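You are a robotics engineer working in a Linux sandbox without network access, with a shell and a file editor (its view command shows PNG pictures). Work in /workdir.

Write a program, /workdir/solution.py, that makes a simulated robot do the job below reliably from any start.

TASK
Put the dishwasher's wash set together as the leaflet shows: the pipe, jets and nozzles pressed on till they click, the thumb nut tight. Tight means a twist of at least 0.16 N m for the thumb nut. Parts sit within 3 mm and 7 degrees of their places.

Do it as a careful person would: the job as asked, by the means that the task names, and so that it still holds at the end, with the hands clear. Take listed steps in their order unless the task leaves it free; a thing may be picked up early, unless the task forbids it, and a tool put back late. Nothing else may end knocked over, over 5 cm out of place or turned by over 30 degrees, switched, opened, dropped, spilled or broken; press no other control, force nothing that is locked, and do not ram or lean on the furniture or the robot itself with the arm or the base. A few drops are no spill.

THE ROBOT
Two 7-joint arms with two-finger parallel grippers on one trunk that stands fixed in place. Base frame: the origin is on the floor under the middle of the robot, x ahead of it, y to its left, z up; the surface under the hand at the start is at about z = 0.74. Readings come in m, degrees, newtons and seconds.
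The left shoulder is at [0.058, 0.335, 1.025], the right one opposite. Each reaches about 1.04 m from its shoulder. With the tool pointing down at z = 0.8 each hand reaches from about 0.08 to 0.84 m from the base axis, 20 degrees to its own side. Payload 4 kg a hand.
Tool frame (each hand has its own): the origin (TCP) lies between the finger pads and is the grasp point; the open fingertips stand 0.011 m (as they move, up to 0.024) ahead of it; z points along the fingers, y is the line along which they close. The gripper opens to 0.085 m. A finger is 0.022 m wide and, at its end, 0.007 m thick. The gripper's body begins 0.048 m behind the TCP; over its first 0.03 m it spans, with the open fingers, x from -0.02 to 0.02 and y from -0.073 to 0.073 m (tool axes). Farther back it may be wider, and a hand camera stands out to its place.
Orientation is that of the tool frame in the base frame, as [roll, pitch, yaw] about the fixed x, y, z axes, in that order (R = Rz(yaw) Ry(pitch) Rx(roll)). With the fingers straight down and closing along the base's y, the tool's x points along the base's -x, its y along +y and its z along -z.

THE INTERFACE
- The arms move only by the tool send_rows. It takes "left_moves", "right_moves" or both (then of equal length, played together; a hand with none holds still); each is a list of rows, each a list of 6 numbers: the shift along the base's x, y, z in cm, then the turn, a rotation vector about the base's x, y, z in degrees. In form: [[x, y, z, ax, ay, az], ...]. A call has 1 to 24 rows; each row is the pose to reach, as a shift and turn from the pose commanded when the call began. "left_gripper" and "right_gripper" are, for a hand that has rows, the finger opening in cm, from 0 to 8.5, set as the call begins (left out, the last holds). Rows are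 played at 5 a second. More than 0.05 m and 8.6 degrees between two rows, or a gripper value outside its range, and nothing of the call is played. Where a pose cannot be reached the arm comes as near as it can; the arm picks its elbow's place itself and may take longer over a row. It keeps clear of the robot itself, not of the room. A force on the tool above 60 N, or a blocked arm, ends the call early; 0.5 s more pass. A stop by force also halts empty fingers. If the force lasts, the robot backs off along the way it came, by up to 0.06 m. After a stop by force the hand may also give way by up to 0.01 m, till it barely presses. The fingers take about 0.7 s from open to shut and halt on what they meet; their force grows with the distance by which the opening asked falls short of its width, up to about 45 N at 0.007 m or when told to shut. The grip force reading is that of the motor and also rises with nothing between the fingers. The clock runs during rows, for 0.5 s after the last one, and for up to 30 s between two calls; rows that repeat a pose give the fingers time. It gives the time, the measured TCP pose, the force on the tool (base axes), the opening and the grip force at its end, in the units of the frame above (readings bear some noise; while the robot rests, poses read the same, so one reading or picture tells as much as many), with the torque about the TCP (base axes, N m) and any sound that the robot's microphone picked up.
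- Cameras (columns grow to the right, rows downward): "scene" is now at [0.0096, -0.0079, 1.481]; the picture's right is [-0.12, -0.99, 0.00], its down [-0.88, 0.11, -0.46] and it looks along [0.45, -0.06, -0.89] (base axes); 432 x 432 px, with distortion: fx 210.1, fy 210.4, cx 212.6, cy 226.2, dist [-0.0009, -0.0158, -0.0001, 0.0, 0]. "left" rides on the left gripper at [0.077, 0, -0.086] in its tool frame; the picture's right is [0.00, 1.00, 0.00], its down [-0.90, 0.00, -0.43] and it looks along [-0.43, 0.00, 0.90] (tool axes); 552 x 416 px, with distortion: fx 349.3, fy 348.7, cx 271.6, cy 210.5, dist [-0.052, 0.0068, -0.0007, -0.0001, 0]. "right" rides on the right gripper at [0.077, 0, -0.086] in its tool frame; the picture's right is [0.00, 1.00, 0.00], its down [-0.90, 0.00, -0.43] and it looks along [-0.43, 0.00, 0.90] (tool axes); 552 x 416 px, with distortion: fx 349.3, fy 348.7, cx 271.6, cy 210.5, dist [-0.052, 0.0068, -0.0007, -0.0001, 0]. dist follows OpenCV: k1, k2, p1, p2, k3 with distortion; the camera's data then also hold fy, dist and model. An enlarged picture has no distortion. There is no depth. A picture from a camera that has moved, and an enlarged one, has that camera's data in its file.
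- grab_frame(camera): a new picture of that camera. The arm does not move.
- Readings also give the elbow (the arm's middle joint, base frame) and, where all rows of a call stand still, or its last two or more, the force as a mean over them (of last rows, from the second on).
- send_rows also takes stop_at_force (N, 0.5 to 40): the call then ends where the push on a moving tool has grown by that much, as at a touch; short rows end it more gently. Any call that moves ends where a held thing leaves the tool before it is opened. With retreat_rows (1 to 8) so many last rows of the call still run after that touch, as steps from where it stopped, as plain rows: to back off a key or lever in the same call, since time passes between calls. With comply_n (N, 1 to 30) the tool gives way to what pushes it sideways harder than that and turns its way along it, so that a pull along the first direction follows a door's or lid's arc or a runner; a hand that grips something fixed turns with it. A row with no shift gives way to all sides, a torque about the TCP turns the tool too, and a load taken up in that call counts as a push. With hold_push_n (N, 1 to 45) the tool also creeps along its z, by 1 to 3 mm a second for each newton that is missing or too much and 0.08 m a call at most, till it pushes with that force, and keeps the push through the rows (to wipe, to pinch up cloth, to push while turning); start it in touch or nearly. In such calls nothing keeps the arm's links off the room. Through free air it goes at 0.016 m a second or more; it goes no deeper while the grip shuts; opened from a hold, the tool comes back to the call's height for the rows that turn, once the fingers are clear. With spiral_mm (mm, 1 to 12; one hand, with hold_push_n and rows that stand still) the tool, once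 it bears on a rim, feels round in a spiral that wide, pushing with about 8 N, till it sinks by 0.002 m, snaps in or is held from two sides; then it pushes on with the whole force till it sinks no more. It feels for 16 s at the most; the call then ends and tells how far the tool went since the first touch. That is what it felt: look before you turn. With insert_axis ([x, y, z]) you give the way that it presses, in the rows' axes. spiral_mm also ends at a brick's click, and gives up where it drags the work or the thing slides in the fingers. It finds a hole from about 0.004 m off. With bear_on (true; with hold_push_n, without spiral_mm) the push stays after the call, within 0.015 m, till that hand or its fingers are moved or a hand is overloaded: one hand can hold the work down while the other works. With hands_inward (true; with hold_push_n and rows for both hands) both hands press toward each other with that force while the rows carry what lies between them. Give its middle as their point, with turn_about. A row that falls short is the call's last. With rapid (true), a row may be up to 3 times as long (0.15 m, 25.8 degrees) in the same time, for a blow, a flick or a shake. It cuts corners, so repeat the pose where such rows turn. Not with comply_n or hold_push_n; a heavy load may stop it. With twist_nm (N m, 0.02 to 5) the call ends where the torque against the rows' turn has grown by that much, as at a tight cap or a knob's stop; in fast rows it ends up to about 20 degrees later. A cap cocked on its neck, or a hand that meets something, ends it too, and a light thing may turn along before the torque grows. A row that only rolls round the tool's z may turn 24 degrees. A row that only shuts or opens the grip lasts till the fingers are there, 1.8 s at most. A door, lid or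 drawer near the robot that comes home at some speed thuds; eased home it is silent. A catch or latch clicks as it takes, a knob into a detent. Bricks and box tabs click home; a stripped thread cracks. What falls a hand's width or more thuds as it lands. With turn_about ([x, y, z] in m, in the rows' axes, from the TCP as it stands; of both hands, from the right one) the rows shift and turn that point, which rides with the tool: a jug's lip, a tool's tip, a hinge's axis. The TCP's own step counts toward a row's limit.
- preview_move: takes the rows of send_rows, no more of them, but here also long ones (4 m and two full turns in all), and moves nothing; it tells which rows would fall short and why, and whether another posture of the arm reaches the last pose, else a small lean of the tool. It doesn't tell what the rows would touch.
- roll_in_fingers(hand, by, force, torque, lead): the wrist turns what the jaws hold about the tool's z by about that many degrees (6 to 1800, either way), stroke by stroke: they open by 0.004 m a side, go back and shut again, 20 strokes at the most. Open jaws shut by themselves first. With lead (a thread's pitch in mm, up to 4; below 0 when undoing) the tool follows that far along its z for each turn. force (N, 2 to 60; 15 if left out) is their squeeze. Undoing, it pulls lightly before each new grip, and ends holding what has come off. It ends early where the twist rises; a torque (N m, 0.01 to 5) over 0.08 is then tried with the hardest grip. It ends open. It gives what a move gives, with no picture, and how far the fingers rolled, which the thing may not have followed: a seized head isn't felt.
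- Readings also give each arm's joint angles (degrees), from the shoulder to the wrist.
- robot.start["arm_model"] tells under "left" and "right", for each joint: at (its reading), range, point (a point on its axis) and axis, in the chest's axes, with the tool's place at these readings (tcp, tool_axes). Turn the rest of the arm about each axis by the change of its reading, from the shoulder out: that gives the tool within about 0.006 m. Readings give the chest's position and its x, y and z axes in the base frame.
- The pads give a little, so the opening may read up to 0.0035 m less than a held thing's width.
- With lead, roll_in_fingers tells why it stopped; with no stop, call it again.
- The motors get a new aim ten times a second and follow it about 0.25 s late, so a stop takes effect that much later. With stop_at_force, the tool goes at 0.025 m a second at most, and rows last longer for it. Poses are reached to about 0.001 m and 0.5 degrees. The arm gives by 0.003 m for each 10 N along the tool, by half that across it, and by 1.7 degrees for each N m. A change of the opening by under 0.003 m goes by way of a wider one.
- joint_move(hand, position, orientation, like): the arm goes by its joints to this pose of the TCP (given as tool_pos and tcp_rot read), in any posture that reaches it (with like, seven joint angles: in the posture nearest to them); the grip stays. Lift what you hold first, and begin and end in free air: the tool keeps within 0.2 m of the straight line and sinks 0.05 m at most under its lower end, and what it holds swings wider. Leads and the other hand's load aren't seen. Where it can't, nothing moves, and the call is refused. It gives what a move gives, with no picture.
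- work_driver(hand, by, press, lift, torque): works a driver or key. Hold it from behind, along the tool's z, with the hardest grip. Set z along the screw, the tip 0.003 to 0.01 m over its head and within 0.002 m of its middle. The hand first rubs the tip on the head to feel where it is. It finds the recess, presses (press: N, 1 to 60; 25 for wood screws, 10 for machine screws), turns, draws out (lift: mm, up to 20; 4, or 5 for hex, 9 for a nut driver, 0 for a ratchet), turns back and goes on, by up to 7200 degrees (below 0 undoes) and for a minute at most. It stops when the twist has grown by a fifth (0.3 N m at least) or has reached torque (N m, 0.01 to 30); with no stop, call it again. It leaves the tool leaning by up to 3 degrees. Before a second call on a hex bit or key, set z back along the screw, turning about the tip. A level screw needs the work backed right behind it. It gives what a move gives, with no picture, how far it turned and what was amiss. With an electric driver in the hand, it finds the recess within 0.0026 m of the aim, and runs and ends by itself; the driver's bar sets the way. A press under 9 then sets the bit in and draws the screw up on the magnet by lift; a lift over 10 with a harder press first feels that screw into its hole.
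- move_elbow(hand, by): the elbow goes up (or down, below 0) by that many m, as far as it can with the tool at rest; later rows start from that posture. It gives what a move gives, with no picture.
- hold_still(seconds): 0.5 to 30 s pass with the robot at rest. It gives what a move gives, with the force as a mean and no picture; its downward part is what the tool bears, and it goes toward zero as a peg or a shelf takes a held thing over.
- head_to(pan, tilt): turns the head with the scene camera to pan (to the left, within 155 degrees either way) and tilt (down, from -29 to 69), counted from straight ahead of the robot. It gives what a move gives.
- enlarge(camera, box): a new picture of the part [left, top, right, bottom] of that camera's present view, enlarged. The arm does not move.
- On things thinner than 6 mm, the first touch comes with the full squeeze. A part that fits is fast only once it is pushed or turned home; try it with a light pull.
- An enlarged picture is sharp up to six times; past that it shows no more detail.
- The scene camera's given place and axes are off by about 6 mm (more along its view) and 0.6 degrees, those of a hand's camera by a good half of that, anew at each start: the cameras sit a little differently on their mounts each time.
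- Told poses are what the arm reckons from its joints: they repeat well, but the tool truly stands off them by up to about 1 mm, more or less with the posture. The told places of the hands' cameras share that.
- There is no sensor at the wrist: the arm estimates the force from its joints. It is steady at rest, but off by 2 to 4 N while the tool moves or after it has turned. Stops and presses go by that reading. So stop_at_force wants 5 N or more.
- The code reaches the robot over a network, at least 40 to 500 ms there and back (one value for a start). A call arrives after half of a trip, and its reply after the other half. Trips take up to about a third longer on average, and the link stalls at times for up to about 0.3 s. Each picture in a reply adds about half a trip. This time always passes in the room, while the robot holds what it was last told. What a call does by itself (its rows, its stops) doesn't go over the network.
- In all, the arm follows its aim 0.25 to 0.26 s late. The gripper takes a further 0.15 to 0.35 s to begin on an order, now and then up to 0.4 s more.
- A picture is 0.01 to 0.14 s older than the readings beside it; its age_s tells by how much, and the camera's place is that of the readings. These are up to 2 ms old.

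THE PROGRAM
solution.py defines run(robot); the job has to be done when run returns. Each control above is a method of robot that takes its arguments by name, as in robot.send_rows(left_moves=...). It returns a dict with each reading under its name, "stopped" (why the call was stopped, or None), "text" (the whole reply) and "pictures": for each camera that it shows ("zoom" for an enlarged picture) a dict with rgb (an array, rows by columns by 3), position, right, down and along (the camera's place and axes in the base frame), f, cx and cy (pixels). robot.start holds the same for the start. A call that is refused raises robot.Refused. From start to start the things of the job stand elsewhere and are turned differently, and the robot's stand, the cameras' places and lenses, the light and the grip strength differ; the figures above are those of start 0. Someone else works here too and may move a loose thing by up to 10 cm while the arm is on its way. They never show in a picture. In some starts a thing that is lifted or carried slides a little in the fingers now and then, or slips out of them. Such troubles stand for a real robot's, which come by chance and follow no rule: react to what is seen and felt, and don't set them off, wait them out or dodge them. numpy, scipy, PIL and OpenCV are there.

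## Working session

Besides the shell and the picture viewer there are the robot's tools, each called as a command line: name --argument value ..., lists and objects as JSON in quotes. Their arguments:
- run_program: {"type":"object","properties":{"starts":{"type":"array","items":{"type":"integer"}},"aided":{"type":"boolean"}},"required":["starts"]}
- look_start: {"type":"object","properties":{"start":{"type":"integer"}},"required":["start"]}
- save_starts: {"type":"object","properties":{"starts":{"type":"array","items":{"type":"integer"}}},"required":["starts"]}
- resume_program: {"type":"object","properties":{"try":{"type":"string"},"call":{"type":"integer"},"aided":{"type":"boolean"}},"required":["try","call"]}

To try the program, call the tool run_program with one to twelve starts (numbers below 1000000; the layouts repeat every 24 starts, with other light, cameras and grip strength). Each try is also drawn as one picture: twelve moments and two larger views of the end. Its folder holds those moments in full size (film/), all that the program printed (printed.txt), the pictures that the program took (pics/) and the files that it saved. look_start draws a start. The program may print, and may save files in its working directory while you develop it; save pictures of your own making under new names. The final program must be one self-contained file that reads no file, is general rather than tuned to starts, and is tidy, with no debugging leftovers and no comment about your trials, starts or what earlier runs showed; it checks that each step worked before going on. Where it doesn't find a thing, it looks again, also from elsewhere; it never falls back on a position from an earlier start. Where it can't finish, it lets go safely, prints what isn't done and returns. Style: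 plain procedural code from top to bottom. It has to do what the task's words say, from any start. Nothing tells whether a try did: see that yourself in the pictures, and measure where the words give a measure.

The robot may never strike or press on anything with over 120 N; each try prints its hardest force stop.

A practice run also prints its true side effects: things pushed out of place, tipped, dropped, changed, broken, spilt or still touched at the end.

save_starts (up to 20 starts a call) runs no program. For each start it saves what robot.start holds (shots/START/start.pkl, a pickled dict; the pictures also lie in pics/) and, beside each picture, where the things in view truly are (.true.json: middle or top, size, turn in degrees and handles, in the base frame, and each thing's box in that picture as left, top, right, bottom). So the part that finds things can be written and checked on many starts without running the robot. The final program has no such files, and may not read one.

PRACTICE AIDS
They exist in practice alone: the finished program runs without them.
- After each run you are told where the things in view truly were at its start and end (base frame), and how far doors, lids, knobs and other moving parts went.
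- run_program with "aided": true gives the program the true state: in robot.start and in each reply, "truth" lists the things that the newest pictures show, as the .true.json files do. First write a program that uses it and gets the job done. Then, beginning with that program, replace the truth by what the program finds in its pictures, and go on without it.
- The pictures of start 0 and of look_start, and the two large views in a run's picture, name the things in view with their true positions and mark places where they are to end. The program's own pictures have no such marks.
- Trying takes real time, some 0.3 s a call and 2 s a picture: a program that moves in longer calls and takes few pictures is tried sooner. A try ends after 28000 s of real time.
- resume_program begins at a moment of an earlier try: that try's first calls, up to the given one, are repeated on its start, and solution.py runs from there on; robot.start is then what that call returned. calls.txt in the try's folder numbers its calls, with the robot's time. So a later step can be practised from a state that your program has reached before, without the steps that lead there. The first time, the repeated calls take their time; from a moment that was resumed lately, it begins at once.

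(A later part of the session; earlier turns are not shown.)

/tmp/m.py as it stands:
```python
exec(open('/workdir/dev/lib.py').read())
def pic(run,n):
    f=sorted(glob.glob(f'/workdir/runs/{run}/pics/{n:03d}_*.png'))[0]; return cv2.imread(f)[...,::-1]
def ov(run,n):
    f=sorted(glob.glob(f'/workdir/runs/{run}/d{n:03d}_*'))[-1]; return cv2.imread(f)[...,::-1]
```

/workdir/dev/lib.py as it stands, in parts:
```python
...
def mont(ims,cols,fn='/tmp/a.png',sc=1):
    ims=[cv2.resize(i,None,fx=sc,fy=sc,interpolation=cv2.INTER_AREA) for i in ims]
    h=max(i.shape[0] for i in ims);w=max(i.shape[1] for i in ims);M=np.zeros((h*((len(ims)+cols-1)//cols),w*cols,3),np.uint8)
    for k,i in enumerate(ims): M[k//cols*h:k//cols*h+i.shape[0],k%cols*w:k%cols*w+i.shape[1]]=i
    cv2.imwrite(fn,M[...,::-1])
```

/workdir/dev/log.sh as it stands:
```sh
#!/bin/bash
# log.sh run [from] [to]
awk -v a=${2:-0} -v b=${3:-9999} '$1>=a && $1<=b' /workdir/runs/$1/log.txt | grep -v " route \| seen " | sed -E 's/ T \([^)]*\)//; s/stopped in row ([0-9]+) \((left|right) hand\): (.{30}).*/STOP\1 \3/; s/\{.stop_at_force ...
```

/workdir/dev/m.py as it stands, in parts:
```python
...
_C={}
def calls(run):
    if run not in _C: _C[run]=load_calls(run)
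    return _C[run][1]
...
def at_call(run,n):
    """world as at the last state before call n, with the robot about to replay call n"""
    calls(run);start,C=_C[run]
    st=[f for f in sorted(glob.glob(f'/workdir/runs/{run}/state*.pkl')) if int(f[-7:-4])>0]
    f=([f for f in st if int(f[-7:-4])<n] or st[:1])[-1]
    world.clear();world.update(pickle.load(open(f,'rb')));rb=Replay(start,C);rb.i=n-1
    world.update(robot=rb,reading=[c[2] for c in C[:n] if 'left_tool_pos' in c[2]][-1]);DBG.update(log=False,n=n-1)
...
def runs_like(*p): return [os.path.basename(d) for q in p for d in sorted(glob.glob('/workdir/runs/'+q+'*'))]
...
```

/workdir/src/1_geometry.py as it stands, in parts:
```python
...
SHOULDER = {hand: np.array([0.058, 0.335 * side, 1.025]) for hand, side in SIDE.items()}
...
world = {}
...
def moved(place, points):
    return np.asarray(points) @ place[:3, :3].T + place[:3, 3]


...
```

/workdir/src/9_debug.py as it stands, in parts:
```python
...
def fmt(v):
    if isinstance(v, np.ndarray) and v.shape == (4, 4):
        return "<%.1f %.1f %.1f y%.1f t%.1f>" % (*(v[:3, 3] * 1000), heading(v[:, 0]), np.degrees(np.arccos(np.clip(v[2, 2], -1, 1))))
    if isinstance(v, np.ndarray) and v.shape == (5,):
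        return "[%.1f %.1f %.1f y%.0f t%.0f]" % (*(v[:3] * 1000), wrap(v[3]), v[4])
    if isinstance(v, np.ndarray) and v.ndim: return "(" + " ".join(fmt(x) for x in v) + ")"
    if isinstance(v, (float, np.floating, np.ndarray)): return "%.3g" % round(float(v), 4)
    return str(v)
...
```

```bash
cd /workdir && cat src/8_job.py src/9_debug.py dev/x_stress.py dev/x_res.py dev/m.py dev/ed.py
```

```text
# ---------------------------------------------------------------- the job

def begin(robot):
    world.clear()
    world.update(robot=robot, reading=robot.start, things=[], done=[], parked=set(), plate_for={}, swing=dict(ARMS),
                 correction={camera: np.zeros(9) for camera in ("scene", *SIDE)})
    world["aim"] = {hand: tool_now(hand) for hand in SIDE}


def make_room(kind):
    """Swing the spray arms away from a part that lies beneath them; tells whether there is one."""
    arms = [arm for arm in ARMS if (arm, 0) in world["done"]]
    for thing in of_kind(kind, False):
        spot = moved(np.linalg.inv(on_plate(None, SPINDLE)), middle_of(kind, thing["place"]))
        if arms and np.hypot(*spot[:2]) < 0.22:
            turn_arms({arm: heading(spot) + 90 for arm in arms})
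            return True
    return False


def carry_out(plan, index):
    """Make the planned move. Returns whether the part is now in its seat, and where it last was."""
    hand, load = plan["hand"], take_hold(plan)
    if load is None:
        return False, plan["source"]["place"][:3, 3]
    seated = False
    if plan["purpose"] == "drag":
        drag(plan, load)
    else:
        glide(hand, withdrawn(aim_of(hand), plan["source"], HOVER))
        if plan["purpose"] == "relay":
            set_down(hand, load, plan["target"], plan["put"])
        else:
            seated = put_on(plan, load, index) and leave_seated(plan, load, index)
    if holds(hand, load["width"]):
        set_down(hand, load, plan["source"], plan["pick"])
    if reading(hand, "finger_gap") < load["width"]:
        dbg("DROPPED", plan["kind"], pose_of(tool_now(hand)))  #dbg
        command("hold_still", seconds=2)
    return seated, (tool_now(hand) @ load["hold"])[:3, 3]


def mount(kind, index):
    """Bring a part of this kind into its seat; tells whether it sits there."""
    last, hopeless = world["plate"][:3, 3] + [0.1, 0, 0], 0
    for _ in range(14):
        if not world["plate_for"] and not survey():
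            return False
        if len(of_kind(kind, False)) < world["needed"][kind] and search(kind, index, last):
            return True
        plan = plan_step(kind, index)
        if plan is None:
            hopeless += 1
            if hopeless == 3:
                return False
            if hopeless == 2 or not make_room(kind):
                world["things"] = [thing for thing in world["things"] if thing["seated"] or thing["kind"] != kind]
            continue
        dbg("plan", plan["hand"], plan["purpose"], plan["cost"], plan["width"], plan["pick"], plan["put"], plan["drop"], "aslant" * plan["source"]["aslant"])  #dbg
        seated, last = carry_out(plan, index)
        if seated:
            return True
    return False


def assemble():
    """Do the job in the leaflet's order; returns what isn't done."""
    if not survey():
        return "nothing is assembled, because the sump plate wasn't found"
    for kind, index in STEPS:
        dbg_state((kind, index))  #dbg
        if not mount(kind, index):
            return "these parts are not on: " + ", ".join(step[0] for step in STEPS if step not in world["done"])
        world["done"].append((kind, index))
        note_seated()
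    dbg_state("tighten")  #dbg
    if not (tighten_nut() or tighten_nut()):
        return "the thumb nut is not tight"
    dbg_state("straighten")  #dbg
    if turn_arms(ARMS) > 7:
        return "the spray arms don't point as the leaflet shows"
    return None


def run(robot):
    begin(robot)
    undone = assemble()
    print("Not done: " + undone if undone else "The wash set is assembled.")
    park_both()
    dbg_state("end")  #dbg
# ---- development only
import pickle, time, os, traceback
DBG = dict(n=0, k=0, out=".", quiet=False, notes=[], log=None)
def fmt(v):
    if isinstance(v, np.ndarray) and v.shape == (4, 4):
        return "<%.1f %.1f %.1f y%.1f t%.1f>" % (*(v[:3, 3] * 1000), heading(v[:, 0]), np.degrees(np.arccos(np.clip(v[2, 2], -1, 1))))
    if isinstance(v, np.ndarray) and v.shape == (5,):
        return "[%.1f %.1f %.1f y%.0f t%.0f]" % (*(v[:3] * 1000), wrap(v[3]), v[4])
    if isinstance(v, np.ndarray) and v.ndim: return "(" + " ".join(fmt(x) for x in v) + ")"
    if isinstance(v, (float, np.floating, np.ndarray)): return "%.3g" % round(float(v), 4)
    return str(v)
def dbg(*a):
    if not DBG["quiet"]:
        with open(DBG["out"] + "/log.txt", "a") as f: print("%d %.0f" % (DBG["n"], world["reading"]["t"]), *map(fmt, a), file=f)
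def dbg_call(name, arguments, reply):
    DBG["n"] += 1
    if DBG["log"] is None: DBG["log"] = open("calls.pkl", "wb"); pickle.dump(world["robot"].start, DBG["log"])
    if DBG["log"]:
        r = dict(reply); r["pictures"] = {k: dict(p, rgb=cv2.imencode(".png", p["rgb"])[1].tobytes()) for k, p in (reply.get("pictures") or {}).items()}
        pickle.dump((name, arguments, r), DBG["log"]); DBG["log"].flush()
    if "left_tool_pos" in reply:
        known = ('tool_pos', 'tcp_rot', 'wrist_force', 'torque', 'finger_gap', 'finger_force', 'joint angles', 'elbow', 'chest position', 'chest axes', 'head pan, tilt', 'mean force')
        extra = [l[:110] for l in reply["text"].split("\n") if l and not l.split(":")[0].endswith(known) and not l.startswith("t:") and "joints allow" not in l and "mean force" not in l]
        opts = {k: v for k, v in arguments.items() if not k.endswith(("moves", "gripper"))}
        h = arguments.get("hand") or ("left" if "left_moves" in arguments else "right")
        if extra or opts:
            dbg("   >", name if name != "send_rows" else "", opts, pose_of(tool_now(h)), "F", reading(h, "wrist_force"), "T", reading(h, "torque"), "gap", reading(h, "finger_gap") * 1000, *extra)
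def dbg_save(im, tag):
    DBG["k"] += 1
    if not DBG["quiet"]: cv2.imwrite("%s/d%03d_%03d_%s.jpg" % (DBG["out"], DBG["n"], DBG["k"], tag), im[..., ::-1], [1, 88])
def dbg_dots(im, uv, col):
    for u, v in uv:
        if abs(u) < 5e3 and abs(v) < 5e3: cv2.circle(im, (int(u * 16), int(v * 16)), 14, col, -1, cv2.LINE_AA, 4)
def dbg_fit(views, segs, ok):
    i = 0
    tag = [f.name for f in traceback.extract_stack() if f.name not in ("dbg_fit", "fit_edges", "fit_place", "<listcomp>", "<genexpr>")][-1]
    for v, s in zip(views, segs):
        im = v["rgb"].copy(); k = ok[i:i + len(s)]; i += len(s)
        dbg_dots(im, s[k, 0], (0, 255, 255)); dbg_dots(im, s[~k, 0], (255, 0, 255)); dbg_save(im, tag)
def dbg_note(kind, score, place):
    if place is not None: DBG["notes"].append("%s %.2f (%.0f %.0f)" % (kind, score, *(place[:2, 3] * 1000)))
def dbg_things(view):
    dbg("seen", view["camera"], "; ".join(DBG["notes"])); DBG["notes"] = []
    im = (view["rgb"] * (.6 + .4 * open_sight(view)[..., None])).astype(np.uint8)
    for t in world["things"]:
        for s in solids_of([t]):
            s = s[(s - view["frame"][:3, 3]) @ view["frame"][:3, 2] > 0.02]
            if len(s) > 2: cv2.polylines(im, [cv2.convexHull(np.clip(project(view, s), -9999, 9999).round().astype(np.int32))], True, (255, 0, 255), 1)
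        u = project(view, t["place"][:3, 3])
        if abs(u).max() < 3000: cv2.putText(im, t["kind"], (int(u[0]) + 12, int(u[1])), 0, .4, (255, 255, 255), 1)
    dbg_save(im, "things")
def dbg_state(tag):
    dbg("=====", tag)
    if DBG["log"]: pickle.dump({k: v for k, v in world.items() if k not in ("robot", "reading")}, open("state%03d.pkl" % DBG["n"], "wb"))
def resume(robot):
    import base64
    import zlib
    state, pictures = pickle.loads(zlib.decompress(base64.b64decode(STATE)))
    robot.start["pictures"] = pictures
    begin(robot)
    world.update(state)
    for t in world["things"]: t.setdefault("inspected", False)
_travel, _mount, _run = travel, mount, run
ST = dict(armed=False)
def travel(hand, goal, gap=None, load=None):
    if load and ST["armed"]:
        ST["armed"] = False
        poses = find_route(hand, goal, load["width"], load)[3::3]
        k = int(np.clip(len(poses) * ST["rng"].uniform(.15, 1.15), 1, len(poses) - 1))
        for part in np.array_split(poses[:k], 1 + (k - 1) // 22): send(hand, part)
        if holds(hand, load["width"]):
            send(hand, [poses[k], poses[min(k + 1, len(poses) - 1)]], load["width"] + 0.008)
            if load["kind"] in ("pipe", "basket", *ARMS): glide(hand, raised(aim_of(hand), 0.03))
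            set_gap(hand, 0)
        ST["n"] = DBG["n"]
        return False
    return _travel(hand, goal, gap, load)
def mount(kind, index):
    ST["armed"] = armed = ST["rng"].random() < SHARE.get(kind, .25)
    ok = _mount(kind, index)
    if armed: print(kind, index, "dropped at", ST.get("n"), end="; ")
    return ok
def run(robot):
    ST["rng"] = np.random.default_rng(round(robot.start["pictures"]["scene"]["f"] * 10) + SEED)
    _run(robot)
SEED = 0
SHARE = {"jet": .2, "nozzle": .25, "nut": .6, "spacer": .4, "wash arm": .2, "rinse arm": .25, "basket": .15}
def run(robot):
    resume(robot)
    for kind, index in [s for s in STEPS if s not in world["done"]][:1]:
        dbg_state((kind, index))
        ok = mount(kind, index); print(kind, index, ok)
        if not ok: break
        world["done"].append((kind, index)); note_seated()
    dbg_state("end")
exec(open('/workdir/dev/lib.py').read())
_C={}
def calls(run):
    if run not in _C: _C[run]=load_calls(run)
    return _C[run][1]
def pic(run,n):
    return list(decode(calls(run)[n-1][2])['pictures'].values())[0]['rgb']
def ov(run,n,k=-1):
    f=sorted(glob.glob(f'/workdir/runs/{run}/d{n:03d}_*'))[k]; return cv2.imread(f)[...,::-1]
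def fit(im,w=552,h=416):
    s=min(w/im.shape[1],h/im.shape[0]); return cv2.resize(im,None,fx=s,fy=s,interpolation=cv2.INTER_AREA)
for _f in ('/tmp/a.png','/tmp/b.png'):
    if os.path.exists(_f): os.remove(_f)
import re
def at_call(run,n):
    """world as at the last state before call n, with the robot about to replay call n"""
    calls(run);start,C=_C[run]
    st=[f for f in sorted(glob.glob(f'/workdir/runs/{run}/state*.pkl')) if int(f[-7:-4])>0]
    f=([f for f in st if int(f[-7:-4])<n] or st[:1])[-1]
    world.clear();world.update(pickle.load(open(f,'rb')));rb=Replay(start,C);rb.i=n-1
    world.update(robot=rb,reading=[c[2] for c in C[:n] if 'left_tool_pos' in c[2]][-1]);DBG.update(log=False,n=n-1)
def view_at(run,n):
    at_call(run,n);a=calls(run)[n-1][1];return take_picture(a['camera'],a.get('box'))
def logged(pattern,runs):
    for run in runs:
        for l in open(f'/workdir/runs/{run}/log.txt'):
            if re.search(pattern,l): yield run,int(l.split()[0]),l.strip()
def parse_place(l):
    x,y,z,yaw=map(float,re.search(r'<(\S+) (\S+) (\S+) y(\S+)',l).groups());return frame(np.array([x,y,z])*MM,yaw)
def runs_like(*p): return [os.path.basename(d) for q in p for d in sorted(glob.glob('/workdir/runs/'+q+'*'))]
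outdir()
import glob
def rep(old,new,count=1):
    hits=[p for p in sorted(glob.glob('/workdir/src/*.py')) if old in open(p).read()]
    n=sum(open(p).read().count(old) for p in hits)
    assert n>=1 and (count is None or n==count),(n,old[:80])
    for p in hits:
        s=open(p).read().replace(old,new);open(p,'w').write(s)
def setfn(name,code):
    import re
    for p in sorted(glob.glob('/workdir/src/*.py')):
        s=open(p).read();m=re.search(r'^def %s\(.*?(?=^\S|\Z)'%name,s,re.S|re.M)
        if m:
            open(p,'w').write(s[:m.start()]+(code.strip('\n')+'\n\n\n' if code.strip() else '')+s[m.end():]);return
    assert 0,name
```

```bash
cd /workdir && cat dev/lib.py; dev/log.sh 022_start48 205 300
```

```text
# exec this to get the program's functions offline
import glob,pickle,os,shutil,sys,json
for _f in sorted(glob.glob('/workdir/src/[1-9]_*.py')): exec(compile(open(_f).read(),_f,'exec'))
np.set_printoptions(precision=4,suppress=True,linewidth=200)
def outdir(d='/tmp/o'):
    shutil.rmtree(d,ignore_errors=True);os.makedirs(d);DBG.update(out=d,log=False,n=0,k=0)
def load_calls(run):
    f=open(f'/workdir/runs/{run}/calls.pkl','rb');start=pickle.load(f);C=[]
    while True:
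        try: c=pickle.load(f)
        except Exception: break
        C.append(c)
    return start,C
def decode(r):
    return dict(r,pictures={k:dict(p,rgb=cv2.imdecode(np.frombuffer(p['rgb'],np.uint8),1)) if isinstance(p['rgb'],bytes) else p for k,p in r.get('pictures',{}).items()})
class EndOfLog(BaseException): pass
class Replay:
    class Refused(Exception): pass
    def __init__(s,start,C): s.start=start;s.C=C;s.i=0
    def __getattr__(s,name):
        def f(**kw):
            if s.i>=len(s.C) or s.C[s.i][0]!=name: raise EndOfLog(f'call {s.i+1}: {name}')
            s.i+=1;return decode(s.C[s.i-1][2])
        return f
def mont(ims,cols,fn='/tmp/a.png',sc=1):
    ims=[cv2.resize(i,None,fx=sc,fy=sc,interpolation=cv2.INTER_AREA) for i in ims]
    h=max(i.shape[0] for i in ims);w=max(i.shape[1] for i in ims);M=np.zeros((h*((len(ims)+cols-1)//cols),w*cols,3),np.uint8)
    for k,i in enumerate(ims): M[k//cols*h:k//cols*h+i.shape[0],k%cols*w:k%cols*w+i.shape[1]]=i
    cv2.imwrite(fn,M[...,::-1])
207 502 seated jet <-0.1 -0.5 -0.3 y0.4 t0.0> 1
207 502 ===== ('jet', 1)
207 502 plan right seat 0.535 0.019 [419.4 222.4 767.4 y135 t0] [518.4 -176.7 911.4 y90 t0] 0 
212 515 measured jet <418.7 222.7 740.5 y0.0 t0.0> 1
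213 520    >  f12 [418.8 222.3 767.4 y135 t0] F (-0.3 -0.2 1.2) gap 31.3
214 522 gripped (0.0168 0.721 0.106) 18.9 (0.2 -0.6 1.1)
217 530    >  {} [402.5 -44.5 978.5 y115 t0] F (0.7 -0.3 1.7) gap 27.5 heard: thud
218 532 DROPPED jet [402.0 -45.3 978.9 y115 t0]
219 534    > hold_still {'seconds': 2} [402.0 -45.3 978.8 y115 t0] F (-0.3 -0.8 1.9) gap 0
219 534 SEARCH jet (0.402 -0.0457 0.952)
221 538 stray right 0.614 (0.408 -0.0476 0.798)
228 553 INSPECTED jet <406.7 -47.9 789.3 y1.0 t0.0> 0.995
228 553 plan right seat 0.394 0.019 [406.7 -47.9 816.2 y-59 t0] [518.4 -176.7 911.4 y-75 t0] 0 
231 561 measured jet <406.4 -46.6 789.3 y1.0 t0.0> 1
232 566    >  f12 [405.9 -47.0 815.7 y-59 t0] F (0.2 1.4 -0.5) gap 31.3
233 568 gripped (-0.371 0.726 0.106) 19.2 (1.6 1.7 -0.5)
236 572 held jet (0.616 0.0655 1.35) -0.863 1
237 572 stud 96 <-0.6 0.3 0.0 y0.0 t0.0> 0.948
238 577    >  f13 [519.0 -175.2 908.3 y-75 t-1] F (0.5 -0.3 2.3) gap 18.9 heard: snap STOP4 the force on the tool changed 
238 577 pushed (0.573 -0.111 -1.87) drop 0 snap
242 581 seated jet <-1.1 0.1 1.3 y0.4 t0.0> 1
242 581 ===== ('jet', 2)
242 581 plan left seat 0.325 0.019 [576.2 314.3 767.4 y-30 t0] [519.2 13.3 911.4 y-75 t0] 0 
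246 588 measured jet <576.5 313.9 740.5 y0.0 t0.0> 0.99
247 592    >  f12 [576.3 313.9 767.4 y-30 t0] F (1 -0.4 -0.5) gap 31.3
248 594 gripped (0.323 0.0157 0.206) 18.9 (0.9 -0.3 -0.7)
251 599 held jet (-1.07 0.0835 -1.61) -0.503 0.973
252 599 stud 96 <-0.5 1.1 0.0 y-0.0 t0.0> 0.948
253 604    >  f13 [520.0 12.7 906.8 y-75 t0] F (-1.2 -0.2 2.9) gap 18.9 heard: snap STOP4 the force on the tool changed 
253 604 pushed (1.39 0.467 -5.61) drop 0 snap
257 607 seated jet <-0.0 -0.5 -0.2 y0.0 t0.0> 1
257 607 ===== ('jet', 3)
257 607 plan right seat 1.05 0.019 [369.1 288.0 767.4 y0 t0] [518.2 -236.7 911.4 y-60 t0] 0 
260 622    >  {} [358.6 266.2 856.2 y-0 t-0] F (0.7 0.4 -0.9) gap 59.2 right hand out of reach, approached as far as the arm can: row 11 (row 11: the arm would meet the o
260 622 plan right seat 0.845 0.019 [369.1 288.0 767.4 y0 t0] [518.2 -236.7 911.4 y-60 t0] 0 
261 628    >  {} [358.8 265.9 855.2 y-0 t-0] F (1.1 1 0) gap 59.2 right hand out of reach, approached as far as the arm can: row 1 (row 1: the arm would meet the other ar
261 628 plan right seat 0.845 0.019 [369.1 288.0 767.4 y0 t0] [518.2 -236.7 911.4 y-60 t0] 0 
262 632    >  {} [357.8 266.2 855.4 y-0 t-0] F (0.8 0.4 -0.6) gap 59.2 right hand out of reach, approached as far as the arm can: row 1 (row 1: the arm would meet the oth
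262 632 plan right seat 0.845 0.019 [369.1 288.0 767.4 y0 t0] [518.2 -236.7 911.4 y-60 t0] 0 
263 637    >  {} [357.8 266.2 855.4 y-0 t-0] F (1.2 -0.1 -0.5) gap 59.2 right hand out of reach, approached as far as the arm can: row 1 (row 1: the arm would meet the ot
263 637 plan right seat 0.845 0.019 [369.1 288.0 767.4 y0 t0] [518.2 -236.7 911.4 y-60 t0] 0 
264 641    >  {} [357.8 266.2 855.4 y-0 t-0] F (1.2 0.4 -0.1) gap 59.2 right hand out of reach, approached as far as the arm can: row 1 (row 1: the arm would meet the oth
264 641 plan right seat 0.845 0.019 [369.1 288.0 767.4 y0 t0] [518.2 -236.7 911.4 y-60 t0] 0 
265 646    >  {} [357.8 266.2 855.4 y-0 t-0] F (1 0.7 -0.4) gap 59.2 right hand out of reach, approached as far as the arm can: row 1 (row 1: the arm would meet the other
265 646 plan right seat 0.845 0.019 [369.1 288.0 767.4 y0 t0] [518.2 -236.7 911.4 y-60 t0] 0 
266 650    >  {} [357.8 266.2 855.4 y-0 t-0] F (0.6 0.5 -0.5) gap 59.2 right hand out of reach, approached as far as the arm can: row 1 (row 1: the arm would meet the oth
266 650 plan right seat 0.845 0.019 [369.1 288.0 767.4 y0 t0] [518.2 -236.7 911.4 y-60 t0] 0 
267 655    >  {} [357.8 266.2 855.4 y-0 t-0] F (0 0.2 -0.7) gap 59.2 right hand out of reach, approached as far as the arm can: row 1 (row 1: the arm would meet the other
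267 655 plan right seat 0.845 0.019 [369.1 288.0 767.4 y0 t0] [518.2 -236.7 911.4 y-60 t0] 0 
268 660    >  {} [357.8 266.2 855.4 y-0 t-0] F (0.3 -0.2 -0.9) gap 59.2 right hand out of reach, approached as far as the arm can: row 1 (row 1: the arm would meet the ot
268 660 plan right seat 0.845 0.019 [369.1 288.0 767.4 y0 t0] [518.2 -236.7 911.4 y-60 t0] 0 
269 664    >  {} [357.8 266.2 855.4 y-0 t-0] F (0.6 0.2 -0.5) gap 59.2 right hand out of reach, approached as far as the arm can: row 1 (row 1: the arm would meet the oth
269 664 plan right seat 0.845 0.019 [369.1 288.0 767.4 y0 t0] [518.2 -236.7 911.4 y-60 t0] 0 
270 669    >  {} [357.8 266.2 855.4 y-0 t-0] F (0.9 0.1 -0.4) gap 59.2 right hand out of reach, approached as far as the arm can: row 1 (row 1: the arm would meet the oth
270 669 plan right seat 0.845 0.019 [369.1 288.0 767.4 y0 t0] [518.2 -236.7 911.4 y-60 t0] 0 
271 673    >  {} [357.8 266.2 855.4 y-0 t-0] F (1.1 0.7 -0.5) gap 59.2 right hand out of reach, approached as far as the arm can: row 1 (row 1: the arm would meet the oth
271 673 plan right seat 0.845 0.019 [369.1 288.0 767.4 y0 t0] [518.2 -236.7 911.4 y-60 t0] 0 
272 678    >  {} [357.8 266.2 855.4 y-0 t-0] F (1.2 0.5 -0.5) gap 59.2 right hand out of reach, approached as far as the arm can: row 1 (row 1: the arm would meet the oth
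272 678 plan right seat 0.845 0.019 [369.1 288.0 767.4 y0 t0] [518.2 -236.7 911.4 y-60 t0] 0 
273 682    >  {} [357.8 266.2 855.4 y-0 t-0] F (0.3 1 -0.2) gap 59.2 right hand out of reach, approached as far as the arm can: row 1 (row 1: the arm would meet the other
275 692 ===== end
```

```bash
cd /workdir && dev/log.sh 022_start56 235 300; ls runs/022_start56 | grep -v "^d[0-9]"
```

```text
235 561 held rinse arm (1.72 -0.501 -2.82) -1.37 0.931
236 561 plate 105 <-0.3 -0.1 0.4 y0.0 t0.0> 1
237 567    >  f9 [560.4 160.3 948.7 y0 t1] F (-0.4 1.5 0) gap 32
237 567 pushed (-0.383 0.53 -1.49) drop 0 None
240 570 seated rinse arm <0.4 0.8 -0.3 y-0.2 t0.0> 0.904
240 570 ===== ('nozzle', 0)
240 570 plan left seat 1.45 0.014 [775.8 87.2 767.8 y0 t20] [499.1 160.4 957.8 y-0 t20] 0 
243 575 measured nozzle <779.4 87.5 738.4 y0.0 t0.0> 1
244 580    >  f12 [776.0 87.8 767.4 y0 t20] F (0.8 -0.8 0) gap 26.4
245 582 gripped (-0.214 0.229 -0.49) 14 (0.2 -0.3 0)
248 588 held nozzle (-1.08 0.589 -2.92) -1.29 0.987
249 588 stud 96 <0.4 -0.7 0.0 y-0.0 t0.0> 0.875
250 593    >  f13 [499.9 158.4 954.5 y-0 t19] F (-2.2 0.6 2.2) gap 14 heard: snap STOP4 the force on the tool changed 
250 593 pushed (-1.22 -0.691 -5.77) drop 0 snap
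254 597 seated nozzle <0.2 0.0 -1.0 y0.0 t0.0> 1
254 597 ===== ('nozzle', 1)
254 597 plan right seat 1.78 0.014 [816.7 -145.5 767.8 y0 t28] [613.8 159.1 957.8 y15 t28] 0 
258 606 measured nozzle <822.2 -145.8 738.4 y0.0 t0.0> 1
259 611    >  f12 [817.8 -146.2 767.4 y-0 t28] F (-0.5 -0.9 -0.3) gap 26
260 613 gripped (0.171 -0.0403 -0.0983) 13.6 (-0.4 -0.2 -0.4)
262 619    >  {} [594.9 153.1 992.5 y16 t28] F (-0.6 0.1 -0.3) gap 0 heard: thud STOP16 the held thing left the tool; 
262 619 DROPPED nozzle [594.9 153.1 992.5 y16 t28]
263 622    > hold_still {'seconds': 2} [594.9 153.1 992.6 y16 t28] F (-0.5 0 -0.2) gap 0
263 622 SEARCH nozzle (0.599 0.154 0.963)
266 627 seated nozzle <-0.3 -4.6 3.6 y-4.8 t0.0> 0.26
266 627 stray right 0.62 (0.607 0.149 0.794)
272 639 INSPECTED nozzle <614.8 153.5 797.2 y34.3 t90.0> 0.983
272 639 plan left seat 0.971 0.014 [398.6 -268.2 765.5 y-30 t0] [618.4 160.3 955.5 y15 t0] 0 
275 658    >  {} [381.7 -238.8 862.4 y-30 t0] F (-0.5 0.8 -0.8) gap 54 left hand out of reach, approached as far as the arm can: row 10 (row 10: the arm would meet the ot
275 658 plan left seat 0.777 0.014 [398.6 -268.2 765.5 y-30 t0] [618.4 160.3 955.5 y15 t0] 0 
276 664    >  {} [381.7 -238.7 862.4 y-30 t0] F (-1 0.1 -0.8) gap 54 left hand out of reach, approached as far as the arm can: row 1 (row 1: the arm would meet the other 
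276 664 plan left seat 0.777 0.014 [398.6 -268.2 765.5 y-30 t0] [618.4 160.3 955.5 y15 t0] 0 
277 668    >  {} [381.7 -238.7 862.4 y-30 t0] F (-1.2 0.4 -1.2) gap 54 left hand out of reach, approached as far as the arm can: row 1 (row 1: the arm would meet the othe
277 668 plan left seat 0.777 0.014 [398.6 -268.2 765.5 y-30 t0] [618.4 160.3 955.5 y15 t0] 0 
278 672    >  {} [381.7 -238.7 862.4 y-30 t0] F (-1.3 0 -0.9) gap 54 left hand out of reach, approached as far as the arm can: row 1 (row 1: the arm would meet the other 
278 672 plan left seat 0.777 0.014 [398.6 -268.2 765.5 y-30 t0] [618.4 160.3 955.5 y15 t0] 0 
279 677    >  {} [381.7 -238.7 862.4 y-30 t0] F (-0.6 0.1 -0.9) gap 54 left hand out of reach, approached as far as the arm can: row 1 (row 1: the arm would meet the othe
279 677 plan left seat 0.777 0.014 [398.6 -268.2 765.5 y-30 t0] [618.4 160.3 955.5 y15 t0] 0 
280 682    >  {} [381.8 -238.7 862.4 y-30 t0] F (-0.7 0.2 -1) gap 54 left hand out of reach, approached as far as the arm can: row 1 (row 1: the arm would meet the other 
280 682 plan left seat 0.777 0.014 [398.6 -268.2 765.5 y-30 t0] [618.4 160.3 955.5 y15 t0] 0 
281 687    >  {} [381.7 -238.7 862.4 y-30 t0] F (-1.1 0.2 -1.2) gap 54 left hand out of reach, approached as far as the arm can: row 1 (row 1: the arm would meet the othe
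281 687 plan left seat 0.777 0.014 [398.6 -268.2 765.5 y-30 t0] [618.4 160.3 955.5 y15 t0] 0 
282 692    >  {} [381.7 -238.7 862.4 y-30 t0] F (-1.3 -0.1 -0.9) gap 54 left hand out of reach, approached as far as the arm can: row 1 (row 1: the arm would meet the oth
282 692 plan left seat 0.777 0.014 [398.6 -268.2 765.5 y-30 t0] [618.4 160.3 955.5 y15 t0] 0 
283 697    >  {} [381.7 -238.7 862.4 y-30 t0] F (-0.8 -0.5 -1.2) gap 54 left hand out of reach, approached as far as the arm can: row 1 (row 1: the arm would meet the oth
283 697 plan left seat 0.777 0.014 [398.6 -268.2 765.5 y-30 t0] [618.4 160.3 955.5 y15 t0] 0 
284 702    >  {} [381.7 -238.7 862.4 y-30 t0] F (-1.2 -0.7 -1.6) gap 54 left hand out of reach, approached as far as the arm can: row 1 (row 1: the arm would meet the oth
284 702 plan left seat 0.777 0.014 [398.6 -268.2 765.5 y-30 t0] [618.4 160.3 955.5 y15 t0] 0 
285 707    >  {} [381.7 -238.7 862.4 y-30 t0] F (-1 -0.2 -1.5) gap 54 left hand out of reach, approached as far as the arm can: row 1 (row 1: the arm would meet the other
285 707 plan left seat 0.777 0.014 [398.6 -268.2 765.5 y-30 t0] [618.4 160.3 955.5 y15 t0] 0 
286 712    >  {} [381.7 -238.7 862.4 y-30 t0] F (-1 0.1 -1.1) gap 54 left hand out of reach, approached as far as the arm can: row 1 (row 1: the arm would meet the other 
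286 712 plan left seat 0.777 0.014 [398.6 -268.2 765.5 y-30 t0] [618.4 160.3 955.5 y15 t0] 0 
287 717    >  {} [381.7 -238.7 862.4 y-30 t0] F (-0.8 0.2 -1.2) gap 54 left hand out of reach, approached as far as the arm can: row 1 (row 1: the arm would meet the othe
289 725 ===== end
calls.pkl
calls.txt
film
film.png
log.txt
pics
printed.txt
solution.py
state030.pkl
state043.pkl
state056.pkl
state130.pkl
state144.pkl
state157.pkl
state172.pkl
state186.pkl
state200.pkl
state214.pkl
state227.pkl
state240.pkl
state254.pkl
state289.pkl
```

```bash
cd /workdir && cat > /tmp/t.py <<'E'
exec(open('/workdir/dev/m.py').read())
for run,n in [('022_start48',260),('022_start56',275)]:
    r=calls(run)[n-1][2]
    print(r['text'])
    at_call(run,n)
    print('table',fmt(world['table'][0]),world['table'][1],'plate',fmt(world['plate']))
E
python /tmp/t.py; grep -l "would meet" runs/0[12]*/log.txt | while read f; do echo $f $(grep -c "would meet" $f); done; grep -h "out of reach" runs/0[12]*/log.txt | grep -v "would meet" | wc -l
```

```text
t: 621.6
left_tool_pos: [0.4274, 0.3564, 1.0293]
left_tcp_rot: [179.9, -0.1, -29.4]
left_wrist_force: [-0.9, -1.5, 1.3]
left_torque: [0.3, -0.2, 0.05]
left_finger_gap: 0.0852
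left_finger_force: 0.1
left_joint angles: [-7.7, 9.8, -3.9, 98.9, 0.6, 71.3, 33.1]
left_elbow: [0.1301, 0.3452, 1.4391]
right_tool_pos: [0.3586, 0.2662, 0.8562]
right_tcp_rot: [-179.9, 0.2, 0.0]
right_wrist_force: [0.7, 0.4, -0.9]
right_torque: [0.03, 0.04, -0.16]
right_finger_gap: 0.0592
right_finger_force: 0.1
right_joint angles: [71.3, 60.0, 24.7, 45.2, -21.9, 78.1, -53.7]
right_elbow: [0.183, 0.015, 1.2329]
right hand out of reach, approached as far as the arm can: row 11 (row 11: the arm would meet the other arm; short by 0.016 m and 0.0 degrees)
right joints allow a turn about the tool's z of: [130.0, -250.0]
chest position: [0.0002, -0.0001, 1.0248]
chest axes: [[1.0, 0.0, 0.0], [0.0, 1.0, 0.0], [0.0, 0.0, 1.0]]
head pan, tilt: [-9.1, 54.1]
table <646.8 -102.8 740.0 y-1.1 t0.0> [0.3726 0.6486] plate <499.0 -111.6 789.5 y-90.1 t0.0>
t: 658.2
left_tool_pos: [0.3817, -0.2388, 0.8624]
left_tcp_rot: [179.8, 0.0, -29.9]
left_wrist_force: [-0.5, 0.8, -0.8]
left_torque: [-0.05, -0.18, -0.25]
left_finger_gap: 0.054
left_finger_force: 0.1
left_joint angles: [51.4, 58.8, -25.5, 48.7, 22.1, 76.0, -41.0]
left_elbow: [0.2881, 0.0529, 1.2452]
left hand out of reach, approached as far as the arm can: row 10 (row 10: the arm would meet the other arm; short by 0.03 m and 0.0 degrees)
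right_tool_pos: [0.428, -0.3484, 1.0302]
right_tcp_rot: [-180.0, 0.2, 85.3]
right_wrist_force: [0.2, 0.1, 1.0]
right_torque: [-0.04, 0.03, 0.13]
right_finger_gap: 0.0852
right_finger_force: 0.0
right_joint angles: [-31.8, 12.5, -35.4, 98.0, 7.8, 71.9, 80.0]
right_elbow: [0.131, -0.3819, 1.4362]
left joints allow a turn about the tool's z of: [20.0, -90.0]
chest position: [0.0002, 0.0, 1.0249]
chest axes: [[1.0, -0.0001, 0.0], [0.0001, 1.0, 0.0], [0.0, 0.0, 1.0]]
head pan, tilt: [13.6, 53.9]
table <704.9 169.4 740.0 y0.7 t0.0> [0.3748 0.6463] plate <540.4 160.0 787.4 y-90.1 t0.0>
runs/022_start48/log.txt 14
runs/022_start49/log.txt 1
runs/022_start52/log.txt 1
runs/022_start56/log.txt 13
17
```

View /workdir/runs/022_start56/film.png

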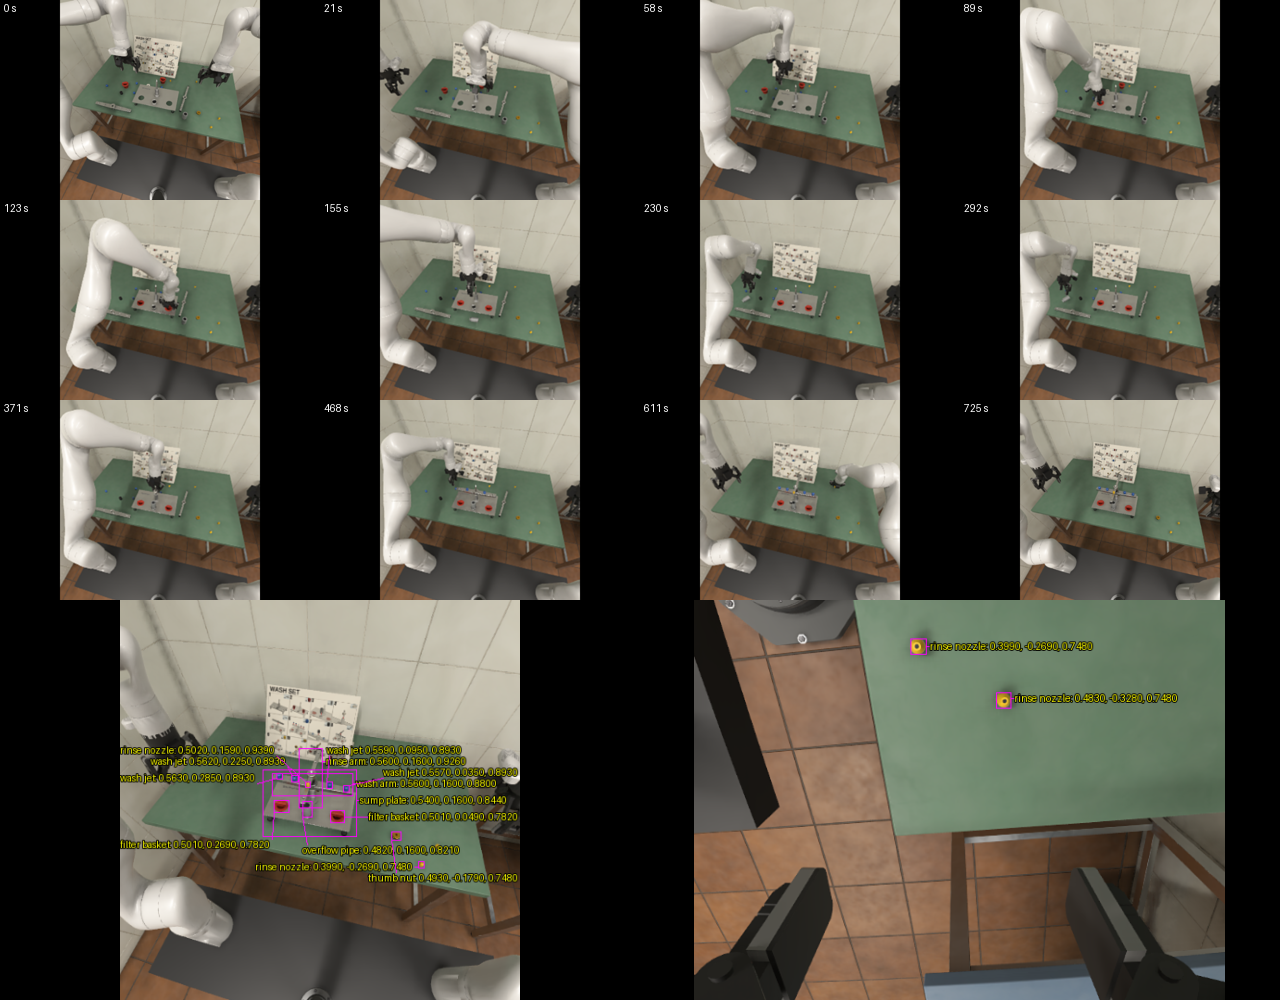

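```bash
cd /workdir && cat > /tmp/t.py <<'E'
exec(open('/workdir/dev/m.py').read())
ims=[]
for run in runs_like('022'):
    at_call(run,40)
    T,(d,w)=world['table']; inv=np.linalg.inv(T)
    print(run,fmt(T),round(d,3),round(w,3),'shoulder to side edge L %.2f R %.2f'%(w-moved(inv,SHOULDER['left'])[1],w+moved(inv,SHOULDER['right'])[1]), 'plate',fmt(world['plate']))
    ims.append(_C[run][0]['pictures']['scene']['rgb'])
    del _C[run]
mont(ims,4,sc=.8)
E
python /tmp/t.py; grep -h "out of reach" runs/0[12]*/log.txt | grep -v "would meet" | cut -c1-220 | sed -E 's/ F \([^)]*\) T \([^)]*\)//' | head -20
```

```text
022_start48 <646.8 -102.8 740.0 y-1.1 t0.0> 0.373 0.649 shoulder to side edge L 0.22 R 0.40 plate <499.0 -111.6 789.5 y-90.1 t0.0>
022_start49 <570.8 406.3 740.0 y0.4 t0.0> 0.378 0.646 shoulder to side edge L 0.71 R -0.09 plate <462.6 462.0 788.9 y165.4 t0.0>
022_start50 <683.6 1.4 740.0 y0.8 t0.0> 0.389 0.659 shoulder to side edge L 0.32 R 0.33 plate <459.5 -3.6 790.1 y-87.1 t0.0>
022_start51 <709.9 69.7 740.0 y-0.4 t0.0> 0.38 0.65 shoulder to side edge L 0.39 R 0.24 plate <697.5 31.3 789.5 y-87.6 t0.0>
022_start52 <599.5 -44.9 740.0 y0.6 t0.0> 0.376 0.654 shoulder to side edge L 0.27 R 0.37 plate <418.7 -53.9 790.5 y-89.6 t0.0>
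022_start53 <653.3 -79.3 740.0 y0.4 t0.0> 0.378 0.655 shoulder to side edge L 0.24 R 0.40 plate <453.9 -105.8 789.2 y80.5 t0.0>
022_start54 <769.6 -115.5 740.0 y0.1 t0.0> 0.384 0.65 shoulder to side edge L 0.20 R 0.43 plate <588.0 -107.1 789.4 y-89.7 t0.0>
022_start55 <675.5 25.4 740.0 y0.3 t0.0> 0.387 0.657 shoulder to side edge L 0.34 R 0.30 plate <440.6 -19.4 789.4 y-90.3 t0.0>
022_start56 <704.9 169.4 740.0 y0.7 t0.0> 0.375 0.646 shoulder to side edge L 0.47 R 0.15 plate <540.4 160.0 787.4 y-90.1 t0.0>
022_start57 <759.1 13.1 740.0 y-0.0 t0.0> 0.379 0.652 shoulder to side edge L 0.33 R 0.30 plate <567.2 28.7 791.7 y-88.8 t0.0>
022_start58 <634.2 -547.6 740.0 y-44.3 t0.0> 0.371 0.591 shoulder to side edge L 0.36 R 0.34 plate <484.3 -452.2 788.8 y49.1 t0.0>
022_start59 <721.8 377.2 740.0 y-1.0 t0.0> 0.383 0.657 shoulder to side edge L 0.71 R -0.07 plate <591.2 397.7 790.6 y158.5 t0.0>
274 522    >  {} [658.8 -1.4 1076.8 y72 t11] gap 85.2 right hand out of reach, approached as far as the arm can: row 3 (row 3: joint 4 at its end (1 is at the shoul
204 423    >  {} [507.7 343.1 996.8 y-57 t11] gap 85.1 left hand out of reach, approached as far as the arm can: row 8 (row 8: joint 6, 7 at its end (1 is at the sho
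241 499    >  {} [507.1 341.7 996.0 y-58 t10] gap 64.4 left hand out of reach, approached as far as the arm can: row 1 (row 1: joint 6, 7 at its end (1 is at the sho
242 503    >  {} [507.2 339.4 994.8 y-58 t10] gap 64.4 left hand out of reach, approached as far as the arm can: row 1 (row 1: joint 6, 7 at its end (1 is at the sho
243 506    >  {} [506.4 337.8 993.8 y-58 t10] gap 64.4 left hand out of reach, approached as far as the arm can: row 1 (row 1: joint 6, 7 at its end (1 is at the sho
244 510    >  {} [506.3 336.6 992.7 y-58 t10] gap 64.4 left hand out of reach, approached as far as the arm can: row 1 (row 1: joint 6, 7 at its end (1 is at the sho
245 513    >  {} [505.1 334.6 991.6 y-59 t10] gap 64.4 left hand out of reach, approached as far as the arm can: row 1 (row 1: joint 6, 7 at its end (1 is at the sho
246 516    >  {} [504.8 332.7 990.6 y-59 t9] gap 64.4 left hand out of reach, approached as far as the arm can: row 1 (row 1: joint 6, 7 at its end (1 is at the sho
247 520    >  {} [504.1 331.3 990.1 y-59 t10] gap 64.4 left hand out of reach, approached as far as the arm can: row 1 (row 1: joint 6, 7 at its end (1 is at the sho
248 523    >  {} [503.5 329.5 988.5 y-60 t9] gap 64.4 left hand out of reach, approached as far as the arm can: row 1 (row 1: joint 6, 7 at its end (1 is at the sho
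249 526    >  {} [503.7 328.0 987.4 y-60 t9] gap 64.4 left hand out of reach, approached as far as the arm can: row 1 (row 1: joint 6, 7 at its end (1 is at the sho
250 530    >  {} [502.6 325.6 986.5 y-60 t9] gap 64.4 left hand out of reach, approached as far as the arm can: row 1 (row 1: joint 6, 7 at its end (1 is at the sho
251 534    >  {} [502.5 325.0 985.5 y-61 t9] gap 64.4 left hand out of reach, approached as far as the arm can: row 1 (row 1: joint 6, 7 at its end (1 is at the sho
252 538    >  {} [502.5 325.0 985.6 y-61 t9] gap 64.4 left hand out of reach, approached as far as the arm can: row 1 (row 1: joint 6, 7 at its end (1 is at the sho
253 542    >  {} [502.1 323.3 984.4 y-61 t9] gap 64.4 left hand out of reach, approached as far as the arm can: row 1 (row 1: joint 6, 7 at its end (1 is at the sho
254 545    >  {} [501.2 322.4 984.3 y-61 t9] gap 64.4 left hand out of reach, approached as far as the arm can: row 1 (row 1: joint 6, 7 at its end (1 is at the sho
255 547    >  {} [497.1 326.7 985.5 y-62 t8] gap 85.1 left hand out of reach, approached as far as the arm can: row 1 (row 1: joint 6, 7 at its end (1 is at the sho
```

View /tmp/a.png

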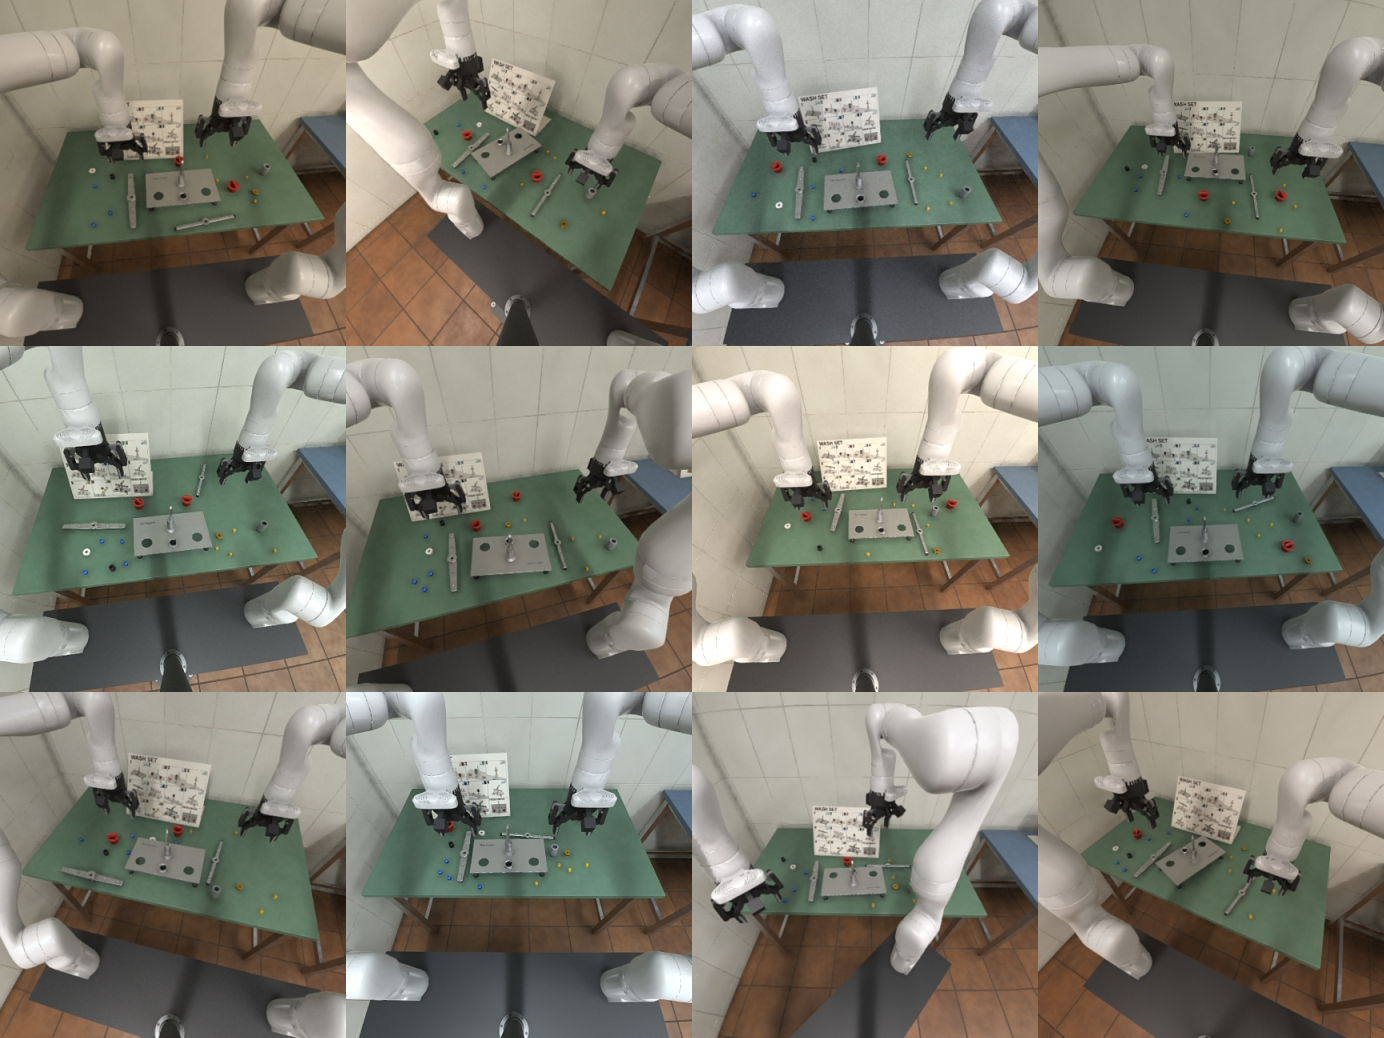

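```bash
cd /workdir && grep -c "joint 6, 7" runs/0[12]*/log.txt | grep -v ":0"; dev/log.sh 022_start49 415 700 | grep -v " > \|stray\|gripped" | cut -c1-140 | head -70
```

```text
runs/022_start55/log.txt:16
417 848 DROPPED nut [396.3 116.9 1004.5 y-118 t0]
418 851 SEARCH nut (0.396 0.117 0.975)
485 1070 SEARCH nut (0.396 0.117 0.975)
563 1330 SEARCH nut (0.396 0.117 0.975)
643 1590 ===== end
```

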